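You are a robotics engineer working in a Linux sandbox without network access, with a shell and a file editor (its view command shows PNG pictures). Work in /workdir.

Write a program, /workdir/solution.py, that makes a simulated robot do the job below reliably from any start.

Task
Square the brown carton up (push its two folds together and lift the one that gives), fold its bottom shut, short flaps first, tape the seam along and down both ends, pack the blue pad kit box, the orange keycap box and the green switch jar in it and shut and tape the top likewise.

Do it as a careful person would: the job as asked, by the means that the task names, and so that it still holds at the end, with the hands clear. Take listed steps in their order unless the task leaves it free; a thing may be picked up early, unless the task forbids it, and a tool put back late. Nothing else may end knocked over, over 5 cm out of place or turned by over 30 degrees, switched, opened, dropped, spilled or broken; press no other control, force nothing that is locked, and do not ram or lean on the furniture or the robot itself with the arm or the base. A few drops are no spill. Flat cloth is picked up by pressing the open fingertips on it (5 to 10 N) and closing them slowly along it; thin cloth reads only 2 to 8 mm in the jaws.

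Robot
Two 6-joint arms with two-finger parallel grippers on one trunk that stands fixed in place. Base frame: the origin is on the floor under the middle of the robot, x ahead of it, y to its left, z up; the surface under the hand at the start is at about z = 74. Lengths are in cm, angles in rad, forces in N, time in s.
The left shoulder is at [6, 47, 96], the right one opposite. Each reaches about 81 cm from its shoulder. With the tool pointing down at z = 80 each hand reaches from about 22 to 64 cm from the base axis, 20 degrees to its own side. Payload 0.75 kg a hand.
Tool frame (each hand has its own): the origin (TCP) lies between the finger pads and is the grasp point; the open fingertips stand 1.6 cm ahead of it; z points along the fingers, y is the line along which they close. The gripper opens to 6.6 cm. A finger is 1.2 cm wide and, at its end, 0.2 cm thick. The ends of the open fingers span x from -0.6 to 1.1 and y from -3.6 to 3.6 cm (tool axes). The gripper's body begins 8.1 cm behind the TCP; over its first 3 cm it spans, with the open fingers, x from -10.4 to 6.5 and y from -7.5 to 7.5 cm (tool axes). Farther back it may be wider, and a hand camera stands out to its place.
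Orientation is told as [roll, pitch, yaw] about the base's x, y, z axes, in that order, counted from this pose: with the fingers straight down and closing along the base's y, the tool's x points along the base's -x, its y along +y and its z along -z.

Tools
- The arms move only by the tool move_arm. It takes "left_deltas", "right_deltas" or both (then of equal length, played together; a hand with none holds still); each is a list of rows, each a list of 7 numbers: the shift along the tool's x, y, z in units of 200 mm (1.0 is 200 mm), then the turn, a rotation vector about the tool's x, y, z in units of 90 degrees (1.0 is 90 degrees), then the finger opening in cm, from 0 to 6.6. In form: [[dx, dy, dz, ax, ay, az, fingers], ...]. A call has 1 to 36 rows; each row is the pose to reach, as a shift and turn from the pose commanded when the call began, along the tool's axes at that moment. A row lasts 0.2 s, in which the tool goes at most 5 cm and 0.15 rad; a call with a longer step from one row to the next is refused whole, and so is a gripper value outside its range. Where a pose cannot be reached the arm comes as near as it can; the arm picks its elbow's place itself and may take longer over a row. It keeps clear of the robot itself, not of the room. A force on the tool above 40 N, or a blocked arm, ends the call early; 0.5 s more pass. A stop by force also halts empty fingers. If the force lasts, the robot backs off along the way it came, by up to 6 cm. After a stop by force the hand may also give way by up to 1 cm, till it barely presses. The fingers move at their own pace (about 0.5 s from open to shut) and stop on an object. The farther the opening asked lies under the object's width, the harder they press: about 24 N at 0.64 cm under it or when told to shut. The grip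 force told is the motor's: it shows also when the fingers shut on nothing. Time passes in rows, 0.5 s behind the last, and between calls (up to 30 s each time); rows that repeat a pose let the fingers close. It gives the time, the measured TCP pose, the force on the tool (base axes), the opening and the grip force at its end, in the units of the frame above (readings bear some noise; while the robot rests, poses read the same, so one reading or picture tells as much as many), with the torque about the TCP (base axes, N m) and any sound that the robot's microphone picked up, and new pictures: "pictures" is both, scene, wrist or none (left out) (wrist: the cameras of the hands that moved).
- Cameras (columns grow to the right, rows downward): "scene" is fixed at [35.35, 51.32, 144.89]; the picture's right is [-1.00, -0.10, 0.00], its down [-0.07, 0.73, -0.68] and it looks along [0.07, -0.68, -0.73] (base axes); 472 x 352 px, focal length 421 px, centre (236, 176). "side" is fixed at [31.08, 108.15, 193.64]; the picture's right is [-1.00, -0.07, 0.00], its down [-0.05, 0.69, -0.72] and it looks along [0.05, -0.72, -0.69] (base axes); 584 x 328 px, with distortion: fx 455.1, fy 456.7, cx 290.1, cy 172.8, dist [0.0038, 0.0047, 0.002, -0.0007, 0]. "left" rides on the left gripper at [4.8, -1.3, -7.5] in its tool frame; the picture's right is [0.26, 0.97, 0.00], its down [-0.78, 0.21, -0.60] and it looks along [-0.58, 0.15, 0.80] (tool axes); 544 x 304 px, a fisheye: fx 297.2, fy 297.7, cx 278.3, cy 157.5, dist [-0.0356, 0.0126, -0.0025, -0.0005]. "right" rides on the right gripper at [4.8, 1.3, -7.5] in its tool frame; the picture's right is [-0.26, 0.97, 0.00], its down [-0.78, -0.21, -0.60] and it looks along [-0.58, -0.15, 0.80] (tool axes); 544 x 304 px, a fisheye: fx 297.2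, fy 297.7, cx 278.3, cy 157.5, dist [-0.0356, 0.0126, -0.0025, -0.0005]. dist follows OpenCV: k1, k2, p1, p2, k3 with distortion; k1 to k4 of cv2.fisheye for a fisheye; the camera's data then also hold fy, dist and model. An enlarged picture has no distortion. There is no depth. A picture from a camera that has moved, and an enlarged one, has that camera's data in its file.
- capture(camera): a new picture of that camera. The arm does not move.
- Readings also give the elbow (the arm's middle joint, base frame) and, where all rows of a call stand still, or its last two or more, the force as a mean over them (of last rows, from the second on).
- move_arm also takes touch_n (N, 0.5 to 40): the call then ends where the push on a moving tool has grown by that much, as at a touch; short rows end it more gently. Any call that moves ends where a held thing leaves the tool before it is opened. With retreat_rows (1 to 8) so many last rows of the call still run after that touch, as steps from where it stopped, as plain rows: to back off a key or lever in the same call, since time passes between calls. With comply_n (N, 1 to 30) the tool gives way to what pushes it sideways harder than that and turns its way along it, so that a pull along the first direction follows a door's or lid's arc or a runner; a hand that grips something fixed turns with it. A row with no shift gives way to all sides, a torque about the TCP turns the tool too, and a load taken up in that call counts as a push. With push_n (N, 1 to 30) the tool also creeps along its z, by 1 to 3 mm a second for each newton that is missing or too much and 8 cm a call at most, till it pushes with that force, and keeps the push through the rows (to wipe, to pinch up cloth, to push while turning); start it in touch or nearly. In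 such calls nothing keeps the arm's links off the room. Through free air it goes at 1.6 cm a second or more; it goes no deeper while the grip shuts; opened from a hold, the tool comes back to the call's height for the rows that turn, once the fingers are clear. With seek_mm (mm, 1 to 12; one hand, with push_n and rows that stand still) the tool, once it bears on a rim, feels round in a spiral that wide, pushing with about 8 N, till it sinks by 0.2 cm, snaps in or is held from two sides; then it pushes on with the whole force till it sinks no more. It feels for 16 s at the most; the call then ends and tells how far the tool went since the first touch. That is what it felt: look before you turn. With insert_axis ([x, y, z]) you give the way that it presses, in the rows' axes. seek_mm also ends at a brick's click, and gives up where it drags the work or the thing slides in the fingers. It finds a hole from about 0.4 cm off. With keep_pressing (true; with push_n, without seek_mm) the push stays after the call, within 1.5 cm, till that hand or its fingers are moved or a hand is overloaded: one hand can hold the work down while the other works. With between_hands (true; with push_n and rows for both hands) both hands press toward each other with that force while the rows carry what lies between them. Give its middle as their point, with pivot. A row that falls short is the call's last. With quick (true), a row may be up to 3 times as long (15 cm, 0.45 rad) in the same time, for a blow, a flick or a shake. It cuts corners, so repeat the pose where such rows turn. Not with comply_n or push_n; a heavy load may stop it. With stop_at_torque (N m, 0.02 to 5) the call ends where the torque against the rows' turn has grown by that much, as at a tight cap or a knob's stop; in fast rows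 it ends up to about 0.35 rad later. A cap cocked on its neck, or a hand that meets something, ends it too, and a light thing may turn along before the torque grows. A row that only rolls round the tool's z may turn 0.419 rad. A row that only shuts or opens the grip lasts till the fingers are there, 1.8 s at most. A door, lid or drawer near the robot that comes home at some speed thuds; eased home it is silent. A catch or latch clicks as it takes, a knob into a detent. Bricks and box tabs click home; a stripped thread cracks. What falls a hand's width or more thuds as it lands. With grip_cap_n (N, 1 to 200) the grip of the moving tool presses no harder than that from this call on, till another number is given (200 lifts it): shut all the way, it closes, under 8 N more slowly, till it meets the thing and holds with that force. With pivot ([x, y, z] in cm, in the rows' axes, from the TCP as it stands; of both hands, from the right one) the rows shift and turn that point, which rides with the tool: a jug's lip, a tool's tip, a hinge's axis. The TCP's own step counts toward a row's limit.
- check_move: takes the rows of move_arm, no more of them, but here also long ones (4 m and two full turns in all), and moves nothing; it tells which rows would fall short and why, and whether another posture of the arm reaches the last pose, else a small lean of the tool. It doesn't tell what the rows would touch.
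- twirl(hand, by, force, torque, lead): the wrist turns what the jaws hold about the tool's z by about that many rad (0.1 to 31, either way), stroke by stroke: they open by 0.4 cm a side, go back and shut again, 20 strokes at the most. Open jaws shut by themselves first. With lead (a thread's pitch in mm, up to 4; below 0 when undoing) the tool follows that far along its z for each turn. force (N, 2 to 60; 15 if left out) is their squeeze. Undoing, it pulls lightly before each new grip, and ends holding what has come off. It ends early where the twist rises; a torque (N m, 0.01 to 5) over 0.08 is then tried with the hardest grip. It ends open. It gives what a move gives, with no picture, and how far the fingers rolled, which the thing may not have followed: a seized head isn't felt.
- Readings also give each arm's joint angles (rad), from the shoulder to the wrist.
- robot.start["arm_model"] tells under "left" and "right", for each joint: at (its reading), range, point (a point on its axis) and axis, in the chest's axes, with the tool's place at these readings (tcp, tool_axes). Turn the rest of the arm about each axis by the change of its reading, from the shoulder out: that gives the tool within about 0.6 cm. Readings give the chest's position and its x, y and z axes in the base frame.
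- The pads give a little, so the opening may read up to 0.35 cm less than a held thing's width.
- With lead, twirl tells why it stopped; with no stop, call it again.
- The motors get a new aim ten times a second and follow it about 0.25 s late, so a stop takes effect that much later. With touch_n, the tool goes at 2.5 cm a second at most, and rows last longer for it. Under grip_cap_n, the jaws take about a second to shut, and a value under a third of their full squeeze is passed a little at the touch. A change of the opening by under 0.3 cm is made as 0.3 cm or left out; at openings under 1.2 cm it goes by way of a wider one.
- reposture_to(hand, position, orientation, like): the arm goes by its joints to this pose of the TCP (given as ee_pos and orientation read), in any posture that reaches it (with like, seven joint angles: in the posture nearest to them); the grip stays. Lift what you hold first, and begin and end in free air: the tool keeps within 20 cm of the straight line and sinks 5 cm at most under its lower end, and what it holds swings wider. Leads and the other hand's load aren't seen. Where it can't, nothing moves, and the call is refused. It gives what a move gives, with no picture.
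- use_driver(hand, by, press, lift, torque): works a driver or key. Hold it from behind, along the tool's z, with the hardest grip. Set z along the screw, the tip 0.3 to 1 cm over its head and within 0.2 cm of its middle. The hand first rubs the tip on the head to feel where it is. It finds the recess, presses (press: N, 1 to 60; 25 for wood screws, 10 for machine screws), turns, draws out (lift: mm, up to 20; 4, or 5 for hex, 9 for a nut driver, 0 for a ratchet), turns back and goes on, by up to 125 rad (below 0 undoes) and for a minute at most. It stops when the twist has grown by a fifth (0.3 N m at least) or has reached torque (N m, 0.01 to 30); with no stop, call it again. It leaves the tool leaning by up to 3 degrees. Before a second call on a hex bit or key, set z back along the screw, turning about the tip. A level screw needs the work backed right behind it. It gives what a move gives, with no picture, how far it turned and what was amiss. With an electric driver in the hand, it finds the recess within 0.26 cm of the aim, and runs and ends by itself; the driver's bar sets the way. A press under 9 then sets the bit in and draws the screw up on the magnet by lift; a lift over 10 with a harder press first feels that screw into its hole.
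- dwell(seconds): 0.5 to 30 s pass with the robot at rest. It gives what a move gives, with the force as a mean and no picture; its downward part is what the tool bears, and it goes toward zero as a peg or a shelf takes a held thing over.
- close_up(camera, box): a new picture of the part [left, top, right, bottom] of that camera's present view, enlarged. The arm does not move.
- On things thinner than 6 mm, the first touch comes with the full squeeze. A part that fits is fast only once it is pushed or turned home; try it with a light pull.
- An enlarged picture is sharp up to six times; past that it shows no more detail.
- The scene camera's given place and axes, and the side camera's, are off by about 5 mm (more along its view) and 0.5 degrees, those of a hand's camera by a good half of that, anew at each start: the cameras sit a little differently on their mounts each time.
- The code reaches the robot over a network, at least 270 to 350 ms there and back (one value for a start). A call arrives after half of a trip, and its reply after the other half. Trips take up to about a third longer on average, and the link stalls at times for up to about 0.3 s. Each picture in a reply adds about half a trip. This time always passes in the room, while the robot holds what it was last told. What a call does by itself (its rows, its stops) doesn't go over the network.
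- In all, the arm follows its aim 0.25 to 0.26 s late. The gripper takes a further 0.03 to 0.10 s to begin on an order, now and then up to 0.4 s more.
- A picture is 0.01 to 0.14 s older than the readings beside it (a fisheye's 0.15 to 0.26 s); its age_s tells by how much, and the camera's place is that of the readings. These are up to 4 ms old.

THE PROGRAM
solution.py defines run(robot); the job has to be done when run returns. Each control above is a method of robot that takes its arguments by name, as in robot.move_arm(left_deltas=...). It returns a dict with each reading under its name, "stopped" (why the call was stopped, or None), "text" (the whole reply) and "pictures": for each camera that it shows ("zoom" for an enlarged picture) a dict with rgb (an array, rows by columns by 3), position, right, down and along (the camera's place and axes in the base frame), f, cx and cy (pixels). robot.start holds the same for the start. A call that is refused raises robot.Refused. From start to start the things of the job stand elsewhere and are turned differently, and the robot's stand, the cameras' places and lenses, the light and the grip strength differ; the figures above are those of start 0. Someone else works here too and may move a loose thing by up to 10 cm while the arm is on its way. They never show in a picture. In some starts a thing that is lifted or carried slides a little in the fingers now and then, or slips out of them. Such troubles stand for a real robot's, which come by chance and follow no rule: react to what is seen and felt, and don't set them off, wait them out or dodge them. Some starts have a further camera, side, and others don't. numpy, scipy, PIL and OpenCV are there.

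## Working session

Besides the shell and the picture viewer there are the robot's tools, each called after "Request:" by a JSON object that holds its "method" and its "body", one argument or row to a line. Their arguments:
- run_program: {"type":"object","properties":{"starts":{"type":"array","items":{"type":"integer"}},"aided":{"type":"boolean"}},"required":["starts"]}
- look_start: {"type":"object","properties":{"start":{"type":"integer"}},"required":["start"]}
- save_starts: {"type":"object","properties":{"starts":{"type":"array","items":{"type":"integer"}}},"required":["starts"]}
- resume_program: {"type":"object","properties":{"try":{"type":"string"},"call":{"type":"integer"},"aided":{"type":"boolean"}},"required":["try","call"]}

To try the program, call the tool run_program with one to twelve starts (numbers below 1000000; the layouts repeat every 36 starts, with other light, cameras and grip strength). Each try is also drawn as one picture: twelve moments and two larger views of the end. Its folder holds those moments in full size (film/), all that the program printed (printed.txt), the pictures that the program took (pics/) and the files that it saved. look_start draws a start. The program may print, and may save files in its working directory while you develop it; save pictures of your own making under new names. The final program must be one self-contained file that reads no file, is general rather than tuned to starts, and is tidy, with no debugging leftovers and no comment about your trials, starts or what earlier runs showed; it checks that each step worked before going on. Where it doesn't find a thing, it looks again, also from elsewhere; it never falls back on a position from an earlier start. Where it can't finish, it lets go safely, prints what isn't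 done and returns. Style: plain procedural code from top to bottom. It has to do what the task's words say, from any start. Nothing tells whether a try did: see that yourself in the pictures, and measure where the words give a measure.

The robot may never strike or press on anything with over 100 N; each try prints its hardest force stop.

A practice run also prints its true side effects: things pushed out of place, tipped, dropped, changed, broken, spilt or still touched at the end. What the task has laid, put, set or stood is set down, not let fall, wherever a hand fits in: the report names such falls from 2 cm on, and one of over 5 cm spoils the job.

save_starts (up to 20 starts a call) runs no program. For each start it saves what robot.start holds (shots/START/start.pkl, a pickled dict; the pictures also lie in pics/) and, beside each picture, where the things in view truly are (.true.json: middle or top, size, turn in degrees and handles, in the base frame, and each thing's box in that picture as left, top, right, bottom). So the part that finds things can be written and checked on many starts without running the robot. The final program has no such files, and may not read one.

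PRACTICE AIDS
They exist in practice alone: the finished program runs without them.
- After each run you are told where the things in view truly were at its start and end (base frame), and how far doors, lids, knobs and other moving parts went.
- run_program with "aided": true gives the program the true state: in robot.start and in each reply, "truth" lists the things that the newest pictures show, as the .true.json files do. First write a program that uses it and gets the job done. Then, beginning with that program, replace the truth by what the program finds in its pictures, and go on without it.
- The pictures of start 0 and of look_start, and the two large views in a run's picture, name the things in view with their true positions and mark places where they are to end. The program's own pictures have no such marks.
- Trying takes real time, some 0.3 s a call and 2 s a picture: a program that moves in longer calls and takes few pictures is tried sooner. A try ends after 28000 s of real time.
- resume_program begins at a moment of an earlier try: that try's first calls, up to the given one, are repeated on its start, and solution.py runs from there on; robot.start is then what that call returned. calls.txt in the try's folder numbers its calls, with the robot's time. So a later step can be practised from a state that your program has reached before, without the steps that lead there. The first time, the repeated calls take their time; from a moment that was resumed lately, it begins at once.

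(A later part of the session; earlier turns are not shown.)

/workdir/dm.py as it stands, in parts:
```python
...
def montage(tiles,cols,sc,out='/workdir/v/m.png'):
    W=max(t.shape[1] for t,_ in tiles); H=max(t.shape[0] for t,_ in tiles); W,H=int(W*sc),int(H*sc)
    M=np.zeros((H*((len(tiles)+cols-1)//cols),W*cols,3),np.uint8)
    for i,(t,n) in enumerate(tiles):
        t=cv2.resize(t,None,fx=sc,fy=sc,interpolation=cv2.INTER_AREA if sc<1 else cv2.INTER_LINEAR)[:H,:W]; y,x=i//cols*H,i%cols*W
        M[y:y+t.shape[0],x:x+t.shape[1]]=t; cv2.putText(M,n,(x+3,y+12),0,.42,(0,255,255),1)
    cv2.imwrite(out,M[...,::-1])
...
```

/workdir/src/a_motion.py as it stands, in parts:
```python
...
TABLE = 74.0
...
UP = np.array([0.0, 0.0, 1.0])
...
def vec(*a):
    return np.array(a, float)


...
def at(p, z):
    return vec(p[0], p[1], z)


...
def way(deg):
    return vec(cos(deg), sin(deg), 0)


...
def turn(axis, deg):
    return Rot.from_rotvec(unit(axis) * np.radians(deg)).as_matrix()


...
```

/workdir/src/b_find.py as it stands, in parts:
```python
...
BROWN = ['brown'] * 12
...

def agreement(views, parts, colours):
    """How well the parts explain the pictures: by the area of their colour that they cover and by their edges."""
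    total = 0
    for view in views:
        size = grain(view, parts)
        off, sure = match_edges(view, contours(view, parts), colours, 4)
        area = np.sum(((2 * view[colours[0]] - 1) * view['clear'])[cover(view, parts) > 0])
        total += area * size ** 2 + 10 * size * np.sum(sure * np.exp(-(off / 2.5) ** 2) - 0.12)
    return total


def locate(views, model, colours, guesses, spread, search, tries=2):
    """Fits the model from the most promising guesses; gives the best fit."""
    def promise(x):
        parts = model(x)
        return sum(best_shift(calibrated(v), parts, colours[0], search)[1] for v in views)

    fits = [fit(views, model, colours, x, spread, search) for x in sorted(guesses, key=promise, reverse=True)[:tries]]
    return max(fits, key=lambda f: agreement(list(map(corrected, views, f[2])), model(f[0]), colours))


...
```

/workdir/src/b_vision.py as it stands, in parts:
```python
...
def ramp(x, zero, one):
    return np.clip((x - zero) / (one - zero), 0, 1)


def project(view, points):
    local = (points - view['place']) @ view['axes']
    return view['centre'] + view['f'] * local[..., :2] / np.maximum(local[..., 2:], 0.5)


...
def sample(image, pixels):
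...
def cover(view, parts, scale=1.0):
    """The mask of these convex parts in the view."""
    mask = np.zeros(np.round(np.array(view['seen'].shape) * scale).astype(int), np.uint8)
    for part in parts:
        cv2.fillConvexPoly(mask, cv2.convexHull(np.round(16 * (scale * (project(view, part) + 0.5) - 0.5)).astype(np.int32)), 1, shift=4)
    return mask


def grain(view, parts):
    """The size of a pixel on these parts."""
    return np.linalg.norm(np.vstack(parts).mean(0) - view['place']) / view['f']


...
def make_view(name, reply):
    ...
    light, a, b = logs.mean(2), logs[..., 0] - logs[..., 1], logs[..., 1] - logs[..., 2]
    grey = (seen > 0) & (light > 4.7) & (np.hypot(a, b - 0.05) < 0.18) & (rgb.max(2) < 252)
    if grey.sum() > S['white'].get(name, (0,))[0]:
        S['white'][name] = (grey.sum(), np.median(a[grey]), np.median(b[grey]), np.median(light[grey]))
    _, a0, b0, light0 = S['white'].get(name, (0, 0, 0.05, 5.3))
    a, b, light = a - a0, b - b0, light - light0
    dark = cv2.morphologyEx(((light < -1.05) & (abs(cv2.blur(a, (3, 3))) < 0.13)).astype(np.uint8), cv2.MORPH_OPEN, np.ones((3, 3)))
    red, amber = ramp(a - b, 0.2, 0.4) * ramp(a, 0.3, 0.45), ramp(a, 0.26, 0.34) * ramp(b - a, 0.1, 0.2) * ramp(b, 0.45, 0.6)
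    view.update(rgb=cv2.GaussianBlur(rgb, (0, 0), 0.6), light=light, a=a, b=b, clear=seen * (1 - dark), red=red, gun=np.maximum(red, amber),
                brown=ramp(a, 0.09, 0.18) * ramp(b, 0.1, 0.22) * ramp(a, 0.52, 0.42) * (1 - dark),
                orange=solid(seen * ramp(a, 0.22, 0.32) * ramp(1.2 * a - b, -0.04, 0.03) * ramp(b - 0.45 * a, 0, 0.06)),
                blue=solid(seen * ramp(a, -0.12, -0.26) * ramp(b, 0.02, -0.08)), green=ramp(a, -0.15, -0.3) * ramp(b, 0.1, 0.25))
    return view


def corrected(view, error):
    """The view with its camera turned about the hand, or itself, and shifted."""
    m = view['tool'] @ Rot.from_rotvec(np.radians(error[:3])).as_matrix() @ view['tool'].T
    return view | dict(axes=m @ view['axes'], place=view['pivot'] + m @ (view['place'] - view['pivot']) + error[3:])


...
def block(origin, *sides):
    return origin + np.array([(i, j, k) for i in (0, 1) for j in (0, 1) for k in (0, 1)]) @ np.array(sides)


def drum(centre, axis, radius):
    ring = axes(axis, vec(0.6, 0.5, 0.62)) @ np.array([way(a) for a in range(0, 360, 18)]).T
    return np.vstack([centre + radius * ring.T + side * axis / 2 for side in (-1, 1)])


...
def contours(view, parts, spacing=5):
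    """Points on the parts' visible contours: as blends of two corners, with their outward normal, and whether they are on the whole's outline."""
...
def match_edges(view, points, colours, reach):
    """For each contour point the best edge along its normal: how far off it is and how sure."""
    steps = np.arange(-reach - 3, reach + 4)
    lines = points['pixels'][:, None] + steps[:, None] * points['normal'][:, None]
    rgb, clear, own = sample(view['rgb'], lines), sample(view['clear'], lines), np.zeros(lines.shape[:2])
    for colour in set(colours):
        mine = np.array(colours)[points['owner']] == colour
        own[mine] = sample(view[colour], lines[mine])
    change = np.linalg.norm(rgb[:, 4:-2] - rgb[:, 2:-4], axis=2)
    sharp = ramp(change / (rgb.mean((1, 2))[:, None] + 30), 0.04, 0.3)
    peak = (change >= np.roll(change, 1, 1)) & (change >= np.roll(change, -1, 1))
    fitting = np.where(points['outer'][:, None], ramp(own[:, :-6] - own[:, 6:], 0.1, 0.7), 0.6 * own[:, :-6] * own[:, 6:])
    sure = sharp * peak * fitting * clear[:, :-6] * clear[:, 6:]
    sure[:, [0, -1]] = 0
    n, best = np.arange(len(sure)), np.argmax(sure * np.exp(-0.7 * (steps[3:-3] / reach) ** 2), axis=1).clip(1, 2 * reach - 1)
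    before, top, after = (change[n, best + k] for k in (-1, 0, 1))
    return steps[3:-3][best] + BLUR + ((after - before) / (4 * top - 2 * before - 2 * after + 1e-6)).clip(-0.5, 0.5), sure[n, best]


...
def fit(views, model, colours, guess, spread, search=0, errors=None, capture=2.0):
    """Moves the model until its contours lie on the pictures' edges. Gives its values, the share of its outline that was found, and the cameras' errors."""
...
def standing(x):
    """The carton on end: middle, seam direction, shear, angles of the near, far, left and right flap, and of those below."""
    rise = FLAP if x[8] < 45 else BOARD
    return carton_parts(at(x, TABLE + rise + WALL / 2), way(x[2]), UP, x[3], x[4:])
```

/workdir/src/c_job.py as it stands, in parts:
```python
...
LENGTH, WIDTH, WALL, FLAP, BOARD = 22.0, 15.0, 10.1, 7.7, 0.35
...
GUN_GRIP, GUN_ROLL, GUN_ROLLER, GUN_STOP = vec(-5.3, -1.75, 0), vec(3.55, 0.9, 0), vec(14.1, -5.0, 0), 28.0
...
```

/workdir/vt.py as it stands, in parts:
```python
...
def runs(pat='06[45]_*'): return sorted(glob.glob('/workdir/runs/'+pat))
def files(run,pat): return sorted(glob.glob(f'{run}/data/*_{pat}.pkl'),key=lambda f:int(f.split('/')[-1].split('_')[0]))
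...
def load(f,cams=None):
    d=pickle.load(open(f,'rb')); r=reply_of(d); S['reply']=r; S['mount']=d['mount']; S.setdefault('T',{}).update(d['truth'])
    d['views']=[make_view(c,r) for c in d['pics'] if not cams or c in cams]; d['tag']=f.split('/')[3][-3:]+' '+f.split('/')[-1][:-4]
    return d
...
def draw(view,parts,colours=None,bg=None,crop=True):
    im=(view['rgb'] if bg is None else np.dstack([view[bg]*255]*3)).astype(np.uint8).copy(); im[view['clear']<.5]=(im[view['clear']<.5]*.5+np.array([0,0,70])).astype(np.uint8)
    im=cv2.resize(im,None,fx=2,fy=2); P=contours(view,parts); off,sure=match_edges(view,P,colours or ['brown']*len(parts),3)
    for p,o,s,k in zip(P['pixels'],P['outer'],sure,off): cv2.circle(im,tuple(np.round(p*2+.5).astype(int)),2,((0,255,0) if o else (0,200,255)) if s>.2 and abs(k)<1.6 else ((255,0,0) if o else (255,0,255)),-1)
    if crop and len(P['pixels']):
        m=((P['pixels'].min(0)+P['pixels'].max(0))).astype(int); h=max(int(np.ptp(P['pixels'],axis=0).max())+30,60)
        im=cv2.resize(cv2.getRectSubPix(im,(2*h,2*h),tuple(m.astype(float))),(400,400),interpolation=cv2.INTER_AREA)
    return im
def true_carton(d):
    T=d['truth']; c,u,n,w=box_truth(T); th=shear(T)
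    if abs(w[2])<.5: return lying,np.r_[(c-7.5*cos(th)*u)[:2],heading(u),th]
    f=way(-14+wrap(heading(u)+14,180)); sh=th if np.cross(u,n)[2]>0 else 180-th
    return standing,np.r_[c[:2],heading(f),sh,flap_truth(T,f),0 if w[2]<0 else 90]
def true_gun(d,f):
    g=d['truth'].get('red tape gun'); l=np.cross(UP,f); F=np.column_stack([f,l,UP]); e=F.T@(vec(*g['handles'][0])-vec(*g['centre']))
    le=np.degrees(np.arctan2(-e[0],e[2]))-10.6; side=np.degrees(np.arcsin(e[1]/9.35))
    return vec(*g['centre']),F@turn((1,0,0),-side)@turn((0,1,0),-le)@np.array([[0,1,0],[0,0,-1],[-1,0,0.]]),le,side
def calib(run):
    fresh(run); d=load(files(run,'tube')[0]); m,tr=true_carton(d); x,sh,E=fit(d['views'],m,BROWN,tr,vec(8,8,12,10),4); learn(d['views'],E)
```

View /workdir/v/m.png

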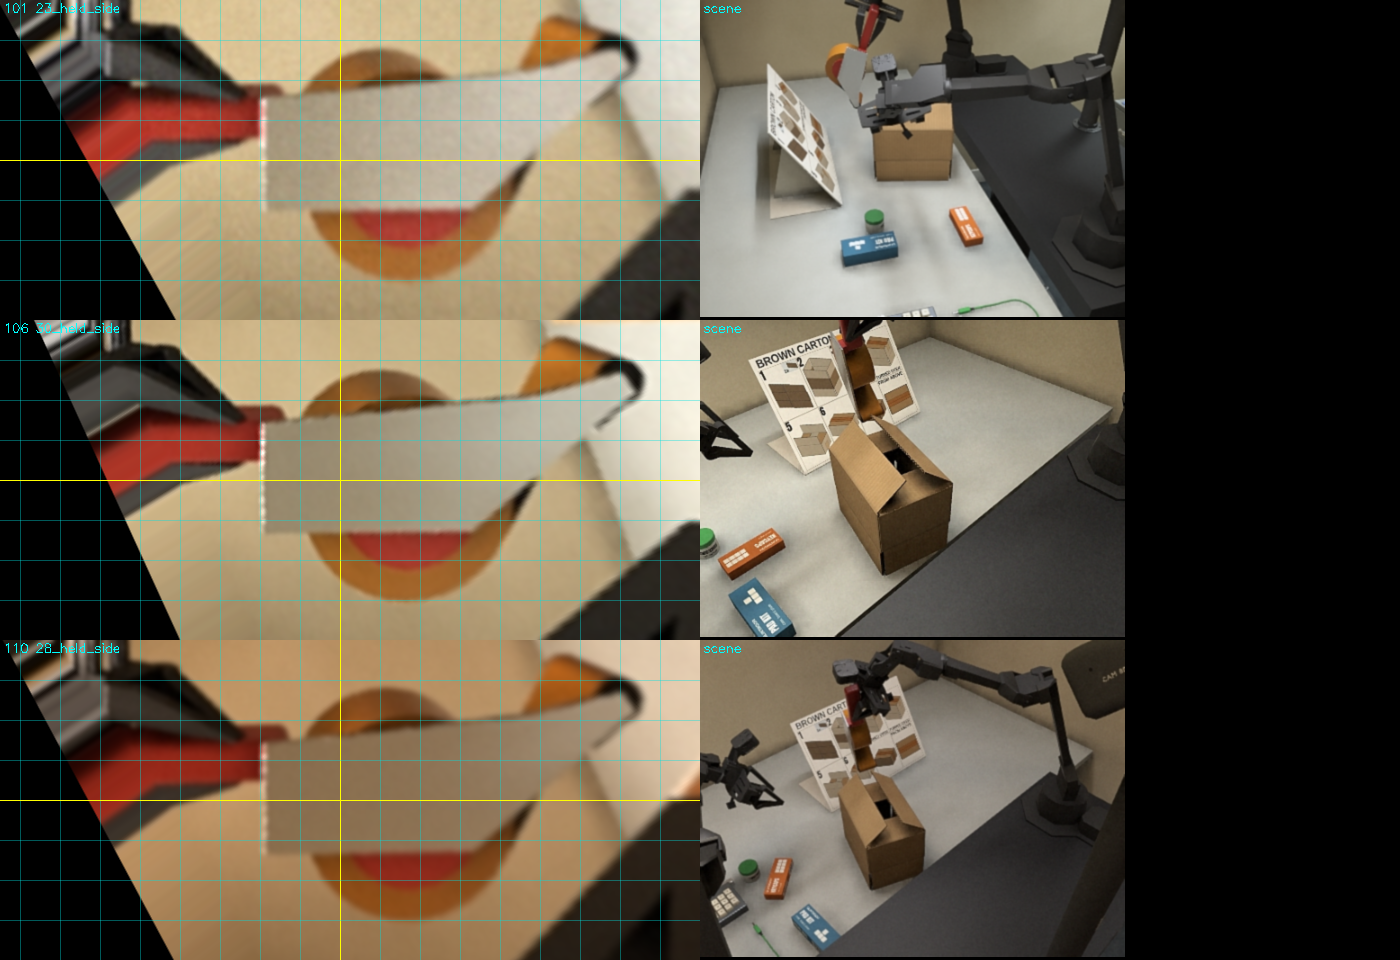

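```bash
cd /workdir; python3 - <<'E'
s=open('/workdir/src/b_vision.py').read()
s=s.replace("red=red, gun=np.maximum(red, amber),","red=red, gun=np.maximum(red, amber),\n                tape=np.maximum(ramp(light, -0.8, -1.2), ramp(a, 0.36, 0.48)),")
open('/workdir/src/b_vision.py','w').write(s)
E
cat >> src/b_find.py <<'E'


def held_gun(roller, r):
    """The roller, the run of tape up to the roll, the roll and the side plate."""
    def slab(corners, z0, z1):
        return roller + np.array([vec(x, y, z) - GUN_ROLLER for x, y in corners for z in (z0, z1)]) @ r.T

    return [drum(roller, 4.9 * r[:, 2], 1.1), slab([(13.9, -6.1), (14, -6), (2.9, -4.5), (2.8, -4.4)], -2.4, 2.4),
            drum(roller + r @ (GUN_ROLL - GUN_ROLLER), 4.8 * r[:, 2], 5.45),
            slab([(-3.8, -3.1), (-3.8, 2.5), (6.7, 2.5), (14.4, -4.7), (14, -5.6)], -2.85, -2.55)]
E
cat > t14.py <<'E'
from vt import *
T=[]
for run,k in (('064_start101',1),('065_start106',1),('065_start110',1),('065_start127',1)):
    run='/workdir/runs/'+run; calib(run)
    for f in files(run,'held_hover')[k:k+1]+files(run,'held_wall')[:1]+files(run,'held_mid')[:1]:
        d=load(f); m,tr=true_carton(d); p,R,le,side=true_gun(d,way(tr[2])); V=[v|dict(clear=v['seen'],doubt=vec(3,3,3,.5,.5,.5)) for v in d['views']]
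        def model(x): return standing(tr)+held_gun(p+R@GUN_ROLLER,R)
        C=BROWN+['tape']*4
        x,sh,E=fit(V,model,C,np.zeros(1),np.zeros(1),0); v=corrected(V[0],E[0]); print(round(sh,2),tr[3:8],E[0])
        v['rgb']=np.clip(v['rgb']*1.3,0,255)
        T.append((draw(v,model(0),C,crop=False)[60:780,380:1100],d['tag']))
montage(T,4,.5)
E
python3 t14.py
```

```text
0.67 [88.9 90.3 90.  90.3 89.3] [-3.   0.6 -3.4  0.1  0.4 -0.3]
0.74 [89.  90.3 90.  90.3 89.3] [-1.5  0.6 -4.1  0.3  0.8 -0.3]
0.66 [89.  90.3 90.1 90.3 90.3] [-0.9  0.4 -3.5  0.3  0.8 -0.2]
0.71 [89.7 92.  90.  90.3 90.1] [-0.5 -0.8  0.4  0.1  0.3 -0.2]
0.71 [89.8 92.  90.  90.3 90.1] [ 1.8 -0.9  0.8  0.2  0.7 -0.1]
0.49 [89.8 92.  91.8 90.4 90.4] [ 0.8 -1.2  1.3  0.1  0.5 -0.1]
0.48 [87.4 91.  90.  90.3 89.4] [-0.3 -0.4 -2.2  0.1  0.2 -0.2]
0.54 [87.4 91.  90.  90.3 89.3] [-0.9 -0.1 -2.2  0.1  0.2 -0.1]
0.5 [87.4 91.  90.1 90.3 90.3] [ 0.2 -0.5 -1.9  0.1  0.4 -0.1]
0.7 [87.4 90.1 91.  90.3 86.1] [ 4.1  2.1 -4.8  0.4 -0.   0.2]
0.83 [87.4 90.1 91.  90.3 85.8] [ 4.4  2.6 -4.7  0.4  0.   0.2]
0.96 [87.4 90.3 91.  90.3 88.7] [ 4.3  1.9 -4.3  0.6 -0.1  0.2]
```

View /workdir/v/m.png

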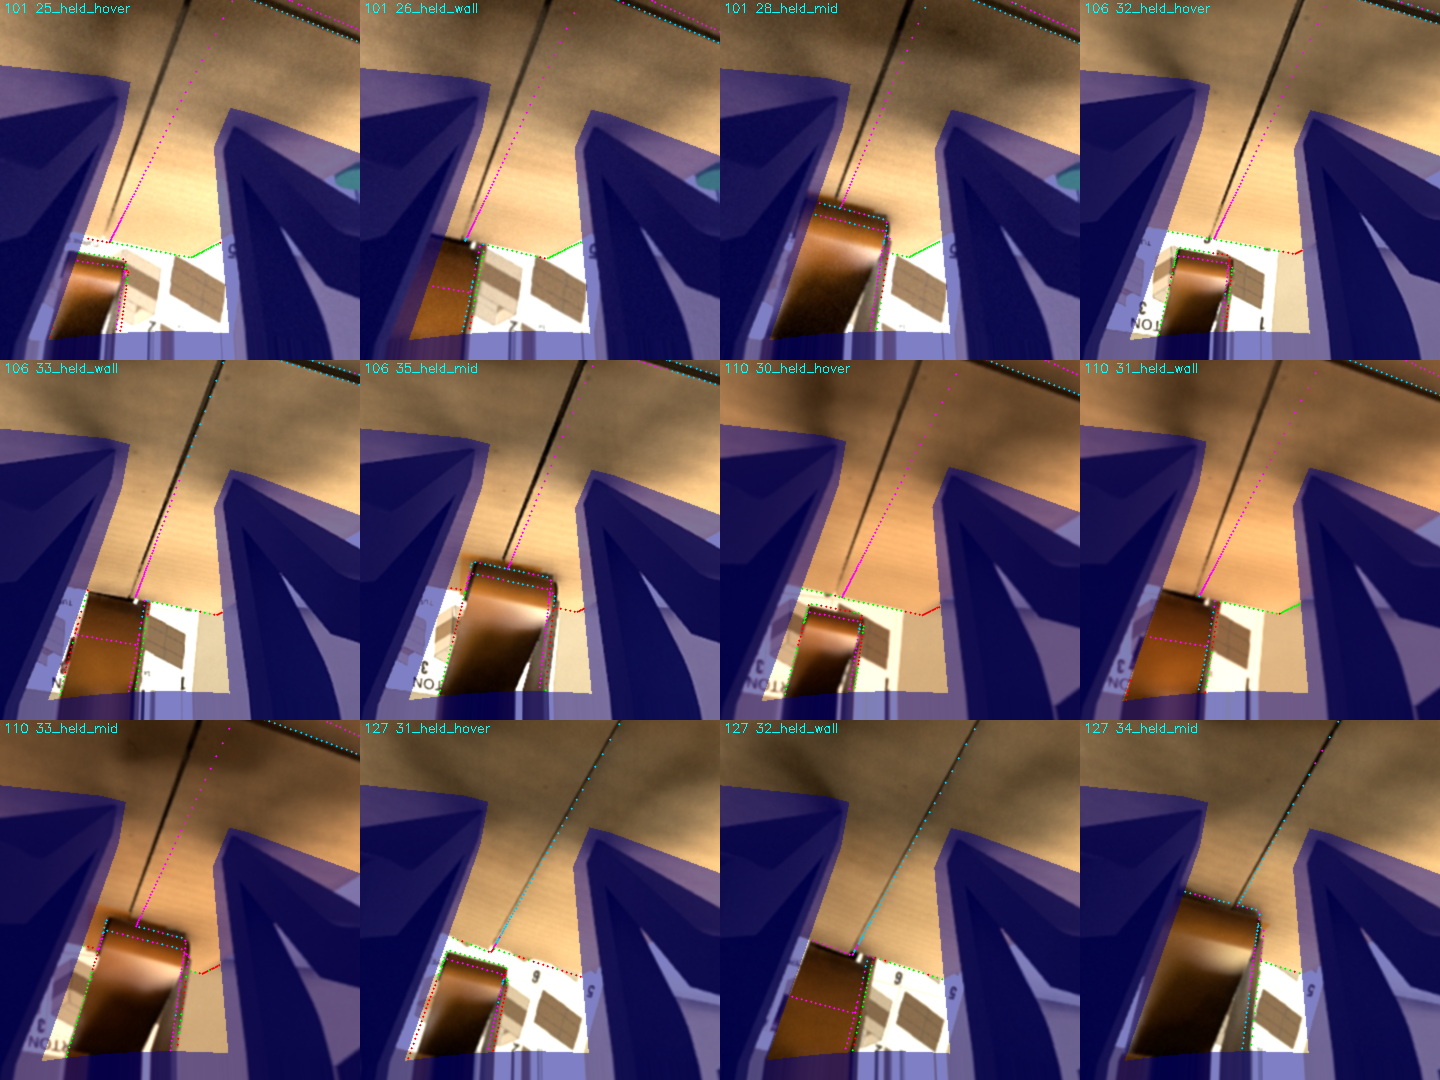

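```bash
cd /workdir; cat >> src/b_find.py <<'E'


def onto_seam(view, c, f, top):
    """The view from just above the shut carton, corrected by the carton's edges and by its seam, bare or taped."""
    l, middle = np.cross(UP, f), at(c, top)
    box = [block(middle - LENGTH / 2 * f - 7.85 * l, LENGTH * f, 15.7 * l, -WALL * UP)]
    view = corrected(view, fit([view | dict(doubt=vec(2.5, 2.5, 2.5, 0.3, 0.3, 0.2))], lambda x: box, BROWN, np.zeros(1), np.zeros(1))[2][0])
    near, far, a = np.meshgrid(np.arange(-2.5, 2.5, 0.05), np.arange(-2.5, 2.5, 0.1), np.arange(-10, 10, 0.4))
    line = middle + a[..., None] * f + (near + (far - near) * (a + 10) / 20)[..., None] * l
    groove = ramp(cv2.morphologyEx(view['light'], cv2.MORPH_BLACKHAT, np.ones((13, 13))), 0.04, 0.6) * view['seen']
    score = sample(groove, project(view, line))
    for side in (-l, l):
        inner, outer = (project(view, line + k * side) for k in (2.25, 2.55))
        score += 0.5 * ramp(sample(view['b'], inner) - sample(view['b'], outer), 0.04, 0.3) * sample(view['clear'], inner) * sample(view['clear'], outer)
    best = np.unravel_index(score.sum(2).argmax(), score.shape[:2])
    m = turn(UP, -np.degrees((far[best][0] - near[best][0]) / 20))
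    return view | dict(place=middle + m @ (view['place'] - middle - (near[best][0] + far[best][0]) / 2 * l), axes=m @ view['axes'],
                       error=np.zeros(6), doubt=np.zeros(6), clear=view['seen'])


def see_roller(view, roller, r, f, swings):
    """Where the roller of the held gun truly is and how the gun is turned; it may have swung sideways in the fingers by these angles."""
    l, grip = np.cross(UP, f), roller + r @ (GUN_GRIP - GUN_ROLLER)

    def placed(x):
        m = turn(f, x[3]) @ turn(l, x[4])
        return grip + m @ (roller - grip) + x[0] * f + x[1] * l + x[2] * UP, m @ r

    def model(x):
        return held_gun(*placed(x))

    colours = ['tape'] * 4
    x = max((vec(0, 0, h, swing, 0) for swing in swings for h in (-0.7, 0, 0.7)), key=lambda x: agreement([view], model(x), colours))
    x, share, _ = fit([view], model, colours, x, vec(0.4, 1, 0.6, 3, 1.5), 0, None, 0.9)
    return placed(x), share
E
cat > t15.py <<'E'
from vt import *
from multiprocessing import Pool
def work(run):
    calib(run); out=[]
    for f in files(run,'held_[hwom]*'):
        d=load(f)
        try: m,tr=true_carton(d); ff=way(tr[2]); p,R,le,side=true_gun(d,ff)
        except Exception: continue
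        top=TABLE+(18.15 if tr[8]<45 else 10.9); l=np.cross(UP,ff); F=np.array([ff,l,UP]); c=at(tr,top)
        off=.3*ff+.5*l; t=time.time()
        v=onto_seam(d['views'][0],c+off,turn(UP,1)@ff,top); hp,hr=d['pose']['right']; ro,g=d['gun']
        (q,Q),sh=see_roller(v,hp+hr@ro+off,hr@g,ff,np.arange(-17,7,1.0))
        F2=F@turn(UP,-1); tru=F@(p+R@GUN_ROLLER-c); est=F2@(q-c-off); s2=np.degrees(np.arcsin(-(F2@Q[:,2])[2]))
        out.append((d['name'],np.r_[est-tru,s2-side,sh],f"{run[14:17]}_{d['tag']} true {tru} side {side:.1f} err {est-tru} {s2-side:.1f} share {sh:.2f} {time.time()-t:.1f}s"))
    return out
with Pool(2) as p: R=sum(p.map(work,runs('06[45]_*')),[])
for n,e,s in R:
    if abs(e[1])>.5 or abs(e[3])>3 or e[4]<.4: print(s)
for k in ('hover','wall','on','mid'):
    E=np.array([e for n,e,s in R if n.endswith(k)]); print(k,len(E),np.median(E,0).round(2).tolist(),E.std(0).round(2).tolist())
E
export OMP_NUM_THREADS=1 OPENBLAS_NUM_THREADS=1; time python3 t15.py
```

```text
064_101 24_held_hover true [16.1 -4.4  2.3] side 10.2 err [-0.7 -0.8  1.5] -24.1 share 1.00 0.8s
064_101 25_held_hover true [14.7 -0.2  1.6] side 1.1 err [-0.1 -0.6  0.1] -2.3 share 0.43 0.7s
064_101 26_held_wall true [12.8 -1.1 -7.1] side 1.1 err [-0.4  0.   0.8] -1.6 share 0.40 0.7s
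064_101 27_held_on true [9.5 0.8 1. ] side -1.3 err [-0.1  0.4 -0.4] 4.5 share 0.37 0.8s
064_101 28_held_mid true [3.3 0.6 1. ] side -0.4 err [ 0.2  0.5 -0.6] 3.1 share 0.74 0.9s
064_101 60_held_hover true [16.2 -3.9  2.6] side 9.1 err [-0.7 -1.3  0.9] -23.4 share 0.62 0.7s
064_101 61_held_hover true [14.7 -0.5  1.6] side 1.8 err [ 0.2 -1.   0. ] -5.3 share 0.41 0.7s
064_101 62_held_wall true [12.6 -1.5 -7.1] side 1.2 err [-0.6  0.2  0.9] -1.3 share 0.38 0.8s
064_101 63_held_on true [11.9 -0.4  0.2] side -0.0 err [-1.  -0.5  0.4] -1.1 share 0.52 0.5s
064_103 27_held_hover true [15.7 -3.7  1.3] side 8.5 err [-0.1  0.2  0.2] -17.9 share 0.62 0.7s
064_103 28_held_hover true [15.  -0.3  1.6] side 1.3 err [-0.8  0.6  0.3] -1.3 share 0.83 0.7s
064_103 29_held_wall true [12.7 -0.7 -7. ] side -0.2 err [-0.3  0.5  0.5] 1.9 share 0.37 0.7s
064_103 30_held_on true [11.1  0.2  0.9] side -2.4 err [-1.1  0.5  0.3] 6.2 share 0.90 0.7s
064_103 31_held_mid true [4.6 0.9 1. ] side -1.4 err [-0.7  0.4 -0.5] 6.9 share 0.70 0.8s
064_103 61_held_hover true [15.7 -4.3  1.8] side 10.4 err [-0.2  0.1  1.9] -22.7 share 0.54 0.7s
064_103 63_held_wall true [12.8 -0.7 -6.8] side -0.1 err [-0.7  0.9  0.8] 5.7 share 0.41 0.7s
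064_103 64_held_on true [9.4 0.  0.8] side -0.2 err [-0.6  0.9 -0.6] 5.8 share 0.69 0.7s
064_103 65_held_mid true [3.6 0.2 0.8] side -0.2 err [-0.2  0.4 -0.4] 4.7 share 0.87 0.8s
064_108 31_held_hover true [15.9 -2.3  3.1] side 6.3 err [-0.4 -1.2  0.6] -15.5 share 0.52 0.7s
064_108 35_held_mid true [3.7 0.6 1. ] side -0.5 err [-0.2  0.5 -0.7] 5.3 share 0.33 0.7s
064_109 28_held_hover true [14.6 -2.4  2. ] side 5.4 err [ 0.9 -0.3  0. ] -12.5 share 0.86 0.8s
064_109 30_held_wall true [12.7 -1.  -6.9] side 0.6 err [-0.1  0.4  0.7] 0.2 share 0.36 0.8s
064_109 31_held_on true [11.8  0.2  0.5] side -1.5 err [-1.5  0.4  0.7] 3.5 share 0.73 0.8s
064_109 63_held_hover true [14.9 -3.1  1.8] side 6.5 err [ 0.6 -0.   0.3] -13.2 share 0.86 0.8s
064_109 65_held_wall true [12.6 -1.1 -7. ] side 0.2 err [-0.7 -0.2  0.8] -1.8 share 0.29 0.6s
064_109 66_held_on true [11.8  0.4  0.4] side -1.7 err [-1.8  0.1  0.8] 3.8 share 0.82 0.6s
064_109 67_held_mid true [4.7 0.7 0.9] side -0.9 err [-1.4  0.1 -0.2] 4.7 share 0.74 0.8s
065_100 27_held_hover true [17.2 -3.2  1.7] side 7.2 err [-1.8 -0.7  1.1] -16.8 share 0.59 0.7s
065_100 29_held_wall true [13.1 -1.1 -7.1] side 0.7 err [-0.7 -0.3  0.9] -2.0 share 0.36 0.7s
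065_100 30_held_on true [11.1  0.7  0.9] side -2.5 err [-0.7  0.1  0.1] 5.0 share 0.31 0.7s
065_105 29_held_hover true [15.6 -1.   1.9] side 2.6 err [-0.4 -0.2  0.2] -5.8 share 0.52 0.6s
065_105 31_held_wall true [13.  -0.5 -8.2] side -1.6 err [-0.3  0.5  1.6] 5.6 share 0.40 0.5s
065_105 32_held_on true [12.6 -0.3 -1.6] side -1.7 err [-1.5  0.2  2.2] 4.3 share 0.62 0.4s
065_105 64_held_hover true [15.4 -3.4  2.7] side 9.3 err [-0.3 -0.1 -0.1] -17.3 share 0.53 0.6s
065_105 66_held_wall true [12.6 -1.1 -7. ] side 0.8 err [-0.   0.6  0.7] 1.2 share 0.37 0.6s
065_105 67_held_on true [9.8 0.5 0.9] side -1.7 err [-1.4  0.3 -0.3] 6.4 share 0.83 0.6s
065_105 68_held_mid true [3.5 0.3 0.9] side -0.3 err [-1.   0.3 -0.4] 4.0 share 0.76 0.6s
065_106 31_held_hover true [15.2 -4.4  2.1] side 9.9 err [ 0.1 -0.8  0.3] -23.6 share 0.36 0.7s
065_106 34_held_on true [9.2 0.2 1. ] side -0.6 err [-0.7  0.4 -0.1] 3.5 share 0.67 0.5s
065_106 35_held_mid true [3.4 0.4 1. ] side -0.6 err [-0.6  0.3 -0.5] 3.0 share 0.75 0.5s
065_106 65_held_hover true [15.5 -3.7  1.9] side 8.5 err [-0.2  0.1  0.4] -17.7 share 0.61 0.6s
065_106 68_held_on true [10.   0.6  0.8] side -2.1 err [ 0.3  0.2 -0.3] 5.7 share 0.57 0.5s
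065_110 29_held_hover true [15.7 -2.8  2.3] side 7.9 err [-0.5  0.4  0.3] -14.6 share 0.63 0.7s
065_110 30_held_hover true [14.6  0.1  1.4] side 0.5 err [-0.4  0.5  0.3] 0.3 share 0.56 0.7s
065_110 31_held_wall true [12.6 -0.9 -7.2] side 0.6 err [-0.1  0.4  0.8] 0.4 share 0.27 0.6s
065_110 32_held_on true [9.7 0.5 1. ] side -2.0 err [-1.   0.7 -0.1] 6.5 share 0.84 0.6s
065_110 33_held_mid true [3.5 0.8 1. ] side -1.3 err [-0.8  0.4 -0.4] 4.8 share 0.74 0.7s
065_110 66_held_wall true [12.8 -1.6 -7.4] side 1.0 err [-0.6  0.2  0.9] -0.6 share 0.33 0.6s
065_110 67_held_on true [12.  -0.3  0.2] side -0.8 err [-0.7  0.4  0.7] 3.6 share 0.59 0.8s
065_127 30_held_hover true [16.8 -5.8  2.2] side 13.0 err [-1.2  0.2  1.8] -27.1 share 0.88 0.7s
065_127 31_held_hover true [14.7 -0.5  1.2] side 1.8 err [-0.3 -0.1 -0. ] -4.1 share 0.78 0.7s
065_127 32_held_wall true [12.7 -1.3 -6.8] side 1.6 err [-0.3 -0.   0.6] -3.8 share 0.23 0.7s
065_127 34_held_mid true [ 4.2 -1.1  1.1] side 4.6 err [-1.   0.  -0.2] -9.3 share 0.82 0.6s
hover 30 [-0.42, -0.03, 0.29, -4.71, 0.6] [0.53, 0.47, 0.5, 9.27, 0.16]
wall 15 [-0.44, 0.19, 0.83, -0.59, 0.37] [0.26, 0.31, 0.24, 2.57, 0.07]
on 15 [-0.73, 0.36, 0.14, 4.34, 0.67] [0.54, 0.31, 0.67, 2.19, 0.17]
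mid 15 [-0.75, 0.28, -0.37, 3.03, 0.74] [0.41, 0.21, 0.48, 3.76, 0.15]
real	0m35.816s
user	1m5.328s
sys	0m3.013s
```

```bash
cd /workdir; python3 - <<'E'
s=open('/workdir/src/b_vision.py').read()
s=s.replace("tape=np.maximum(ramp(light, -0.8, -1.2), ramp(a, 0.36, 0.48)),","tape=np.maximum(ramp(light, -0.8, -1.2), ramp(a, 0.36, 0.48)), any=np.ones_like(a),")
s=s.replace("fitting = np.where(points['outer'][:, None], ramp(","fitting = np.where((points['outer'] & (np.array(colours)[points['owner']] != 'any'))[:, None], ramp(")
open('/workdir/src/b_vision.py','w').write(s)
s=open('/workdir/src/b_find.py').read()
s=s[:s.index("def see_roller(")]+'''def swung(roller, r, f, x):
    """The held gun's roller and axes after a shift and after turns about the grip, sideways and along the seam."""
    l, grip = np.cross(UP, f), roller + r @ (GUN_GRIP - GUN_ROLLER)
    m = turn(f, x[3]) @ turn(l, x[4])
    return grip + m @ (roller - grip) + x[0] * f + x[1] * l + x[2] * UP, m @ r


def see_from_side(view, carton, roller, r, f):
    """Where the held gun is, by a view of its side and of the carton."""
    view = corrected(view, fit([view], lambda x: carton, BROWN, np.zeros(1), np.zeros(1), 3)[2][0])
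    view.update(error=np.zeros(6), doubt=np.zeros(6), clear=view['seen'])

    def model(x):
        return held_gun(*swung(roller, r, f, x))

    def reds(x):
        return model(x)[4:]

    x = fit([view], reds, ['red'] * 2, vec(0, 0, 0, 0, 0), vec(2, 0, 2, 0, 0), 3, None, 0)[0] if 0 else np.zeros(5)
    colours = ['any'] * 4 + ['red'] * 2
    guesses = [vec(a, 0, h, 0, lean) for a in (-1, -0.5, 0, 0.5, 1) for h in (-0.8, -0.4, 0, 0.4, 0.8) for lean in (-3, -1.5, 0, 1.5, 3)]
    x = max(guesses, key=lambda x: edginess(view, model(x), colours))
    x, share, _ = fit([view], model, colours, x, vec(0.7, 0.7, 0.7, 3, 2), 0, None, 0.8)
    return swung(roller, r, f, x), share


def see_from_front(view, roller, r, f, swings):
    """Where the held gun is, by a view along the seam; it may have swung sideways in the fingers by these angles."""
    def model(x):
        return held_gun(*swung(roller, r, f, x))[:4]

    colours = ['tape'] * 4
    x = max((vec(0, 0, h, swing, 0) for swing in swings for h in (-0.5, 0, 0.5)), key=lambda x: agreement([view], model(x), colours))
    x, share, _ = fit([view], model, colours, x, vec(0.4, 1, 0.6, 3, 1.5), 0, None, 0.9)
    return swung(roller, r, f, x), share
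'''
s=s.replace("""-2.85, -2.55)]
""","""-2.85, -2.55),
            drum(roller + r @ (GUN_ROLL - GUN_ROLLER), 4.95 * r[:, 2], 3.9), slab([(x, y) for x in (-15.3, -2.6) for y in (-2.75, -0.7)], -1.65, 1.65)]
""")
old=s[s.index("def agreement("):s.index("def locate(")]
s=s.replace(old,'''def edginess(view, parts, colours):
    """How much of the parts' contours lies on edges of the picture."""
    off, sure = match_edges(view, contours(view, parts), colours, 4)
    return 10 * grain(view, parts) * np.sum(sure * np.exp(-(off / 2.5) ** 2) - 0.12)


def agreement(views, parts, colours):
    """How well the parts explain the pictures: by the area of their colour that they cover and by their edges."""
    return sum(np.sum(((2 * v[colours[0]] - 1) * v['clear'])[cover(v, parts) > 0]) * grain(v, parts) ** 2 + edginess(v, parts, colours) for v in views)


''')
open('/workdir/src/b_find.py','w').write(s)
E
cat > t15.py <<'E'
from vt import *
from multiprocessing import Pool
def work(run):
    calib(run); out=[]
    for f in files(run,'held_'+sys.argv[1]):
        d=load(f)
        try: m,tr=true_carton(d); ff=way(tr[2]); p,R,le,side=true_gun(d,ff)
        except Exception: continue
        top=TABLE+(18.15 if tr[8]<45 else 10.9); l=np.cross(UP,ff); F=np.array([ff,l,UP]); c=at(tr,top)
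        off=.3*ff+.5*l; t=time.time(); hp,hr=d['pose']['right']; ro,g=d['gun']; F2=F
        if 'side' in d['name']:
            tr2=tr.copy(); tr2[:2]+=off[:2]
            (q,Q),sh=see_from_side(d['views'][0],standing(tr2),*swung(hp+hr@ro+off,hr@g,ff,vec(0,0,-.5,-8,0)),ff)
        else:
            v=onto_seam(d['views'][0],c+off,turn(UP,1)@ff,top); F2=F@turn(UP,-1)
            (q,Q),sh=see_from_front(v,hp+hr@ro+off,hr@g,ff,np.arange(-17,7,1.0))
        tru=F@(p+R@GUN_ROLLER-c); est=F2@(q-c-off); s2=np.degrees(np.arcsin((F2@Q[:,2])[2])); l2=np.degrees(np.arcsin((F2@Q[:,0])[0]))
        out.append((d['name'],np.r_[est-tru,s2-side,l2-le,sh],f"{run[14:17]}_{d['tag']} true {tru} side {side:.1f} err {est-tru} {s2-side:.1f} {l2-le:.1f} share {sh:.2f} {time.time()-t:.1f}s"))
    return out
with Pool(2) as p: R=sum(p.map(work,runs('06[45]_*')),[])
for n,e,s in R:
    if abs(e[1])>.65 or abs(e[3])>3.5 or 'side' in n: print(s)
for k in ('side','hover','wall','on','mid'):
    E=np.array([e for n,e,s in R if n.endswith(k)])
    if len(E): print(k,len(E),np.median(E,0).round(2).tolist(),E.std(0).round(2).tolist())
E
export OMP_NUM_THREADS=1 OPENBLAS_NUM_THREADS=1; time python3 t15.py '*'
```

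```text
064_101 23_held_side true [16.3 -4.4  2.5] side 9.9 err [-0.8  1.  -0.1] -1.9 -1.2 share 0.54 0.6s
064_101 24_held_hover true [16.1 -4.4  2.3] side 10.2 err [-0.7 -0.8  1.3] 3.9 -1.9 share 0.89 0.7s
064_101 59_held_side true [16.2 -4.3  2. ] side 10.0 err [-0.4  0.7  0.3] -2.2 -0.9 share 0.76 0.7s
064_101 60_held_hover true [16.2 -3.9  2.6] side 9.1 err [-0.7 -1.2  1.4] 5.0 -1.6 share 0.58 0.7s
064_101 61_held_hover true [14.7 -0.5  1.6] side 1.8 err [-0.  -1.   0.1] 1.6 0.2 share 0.33 0.7s
064_103 26_held_side true [15.7 -3.8  1.3] side 9.1 err [-0.1  0.3  0.1] -0.7 -1.0 share 0.79 0.6s
064_103 31_held_mid true [4.6 0.9 1. ] side -1.4 err [-0.8  0.4 -0.4] -3.9 -2.2 share 0.75 0.9s
064_103 60_held_side true [15.6 -4.8  1.3] side 11.4 err [ 0.3  2.2 -0.4] -3.5 0.4 share 0.44 0.9s
064_103 62_held_hover true [14.8 -0.1  1.5] side 1.0 err [-0.6  0.2  0.1] -4.3 -0.6 share 0.81 0.7s
064_103 63_held_wall true [12.8 -0.7 -6.8] side -0.1 err [-0.7  0.9  0.4] -5.3 -2.3 share 0.38 0.7s
064_103 64_held_on true [9.4 0.  0.8] side -0.2 err [-0.6  0.9 -0.6] -5.5 -1.0 share 0.71 0.8s
064_103 65_held_mid true [3.6 0.2 0.8] side -0.2 err [-0.2  0.4 -0.4] -4.4 -0.2 share 0.89 0.8s
064_108 30_held_side true [16.  -2.7  3.2] side 6.9 err [0.  0.3 0.1] -0.2 0.1 share 0.64 1.0s
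064_108 31_held_hover true [15.9 -2.3  3.1] side 6.3 err [-0.4 -1.2  0.6] 3.3 -3.2 share 0.52 0.8s
064_108 35_held_mid true [3.7 0.6 1. ] side -0.5 err [ 0.4  0.7 -0.3] -4.5 0.1 share 0.35 0.9s
064_109 27_held_side true [14.9 -2.5  1.9] side 6.0 err [-0.1  0.5  0.2] -0.6 -0.1 share 0.74 0.9s
064_109 62_held_side true [15.1 -3.2  1.7] side 6.5 err [-0.1  0.5  0.3] -0.4 0.3 share 0.72 1.7s
065_100 26_held_side true [17.1 -3.4  1.3] side 7.7 err [-0.3  0.4  0.2] -0.3 0.1 share 0.69 0.7s
065_100 27_held_hover true [17.2 -3.2  1.7] side 7.2 err [-1.8 -0.7  1.1] 2.3 -3.6 share 0.59 0.7s
065_105 28_held_side true [15.4 -1.   1.2] side 3.1 err [ 1.2 -0.9 -0.2] 3.0 2.6 share 0.43 0.8s
065_105 63_held_side true [15.4 -3.8  2.8] side 9.8 err [-0.1  1.2  0.3] -3.8 -0.3 share 0.67 1.0s
065_105 66_held_wall true [12.6 -1.1 -7. ] side 0.8 err [-0.2  0.7  0.6] -2.9 -1.8 share 0.32 0.7s
065_106 30_held_side true [15.3 -4.4  1.8] side 10.5 err [-0.1  0.9  0. ] -2.2 -0.4 share 0.62 1.0s
065_106 64_held_side true [15.3 -3.8  1.3] side 8.6 err [-0.1  0.7  0.2] -1.4 -0.4 share 0.75 0.8s
065_110 28_held_side true [15.9 -2.8  2.1] side 7.7 err [-0.2  0.3 -0. ] -1.4 -1.1 share 0.72 0.9s
065_110 29_held_hover true [15.7 -2.8  2.3] side 7.9 err [-0.4 -0.7  0.4] 1.6 -1.4 share 0.44 0.8s
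065_110 32_held_on true [9.7 0.5 1. ] side -2.0 err [-1.   0.7 -0.1] -2.5 -2.3 share 0.84 0.8s
065_110 63_held_side true [16.4 -0.8  1.7] side 2.4 err [ 0.6 -0.5  0.2] 1.4 1.3 share 0.65 1.0s
065_127 29_held_side true [16.5 -5.8  1.4] side 13.9 err [-2.   3.2  0.1] -6.2 -2.8 share 0.36 0.9s
side 15 [-0.11, 0.5, 0.13, -1.41, -0.31, 0.67] [0.67, 0.95, 0.18, 2.11, 1.17, 0.13]
hover 30 [-0.39, -0.07, 0.29, 0.13, -0.74, 0.58] [0.51, 0.45, 0.45, 1.92, 1.3, 0.17]
wall 15 [-0.41, 0.3, 0.6, -1.33, -1.83, 0.37] [0.25, 0.33, 0.26, 1.64, 0.63, 0.07]
on 15 [-0.79, 0.36, 0.14, -1.46, -2.29, 0.67] [0.6, 0.3, 0.52, 1.43, 1.31, 0.18]
mid 15 [-0.76, 0.28, -0.35, -2.77, -2.18, 0.75] [0.48, 0.23, 0.44, 1.53, 1.3, 0.15]
real	0m47.244s
user	1m26.157s
sys	0m3.196s
```

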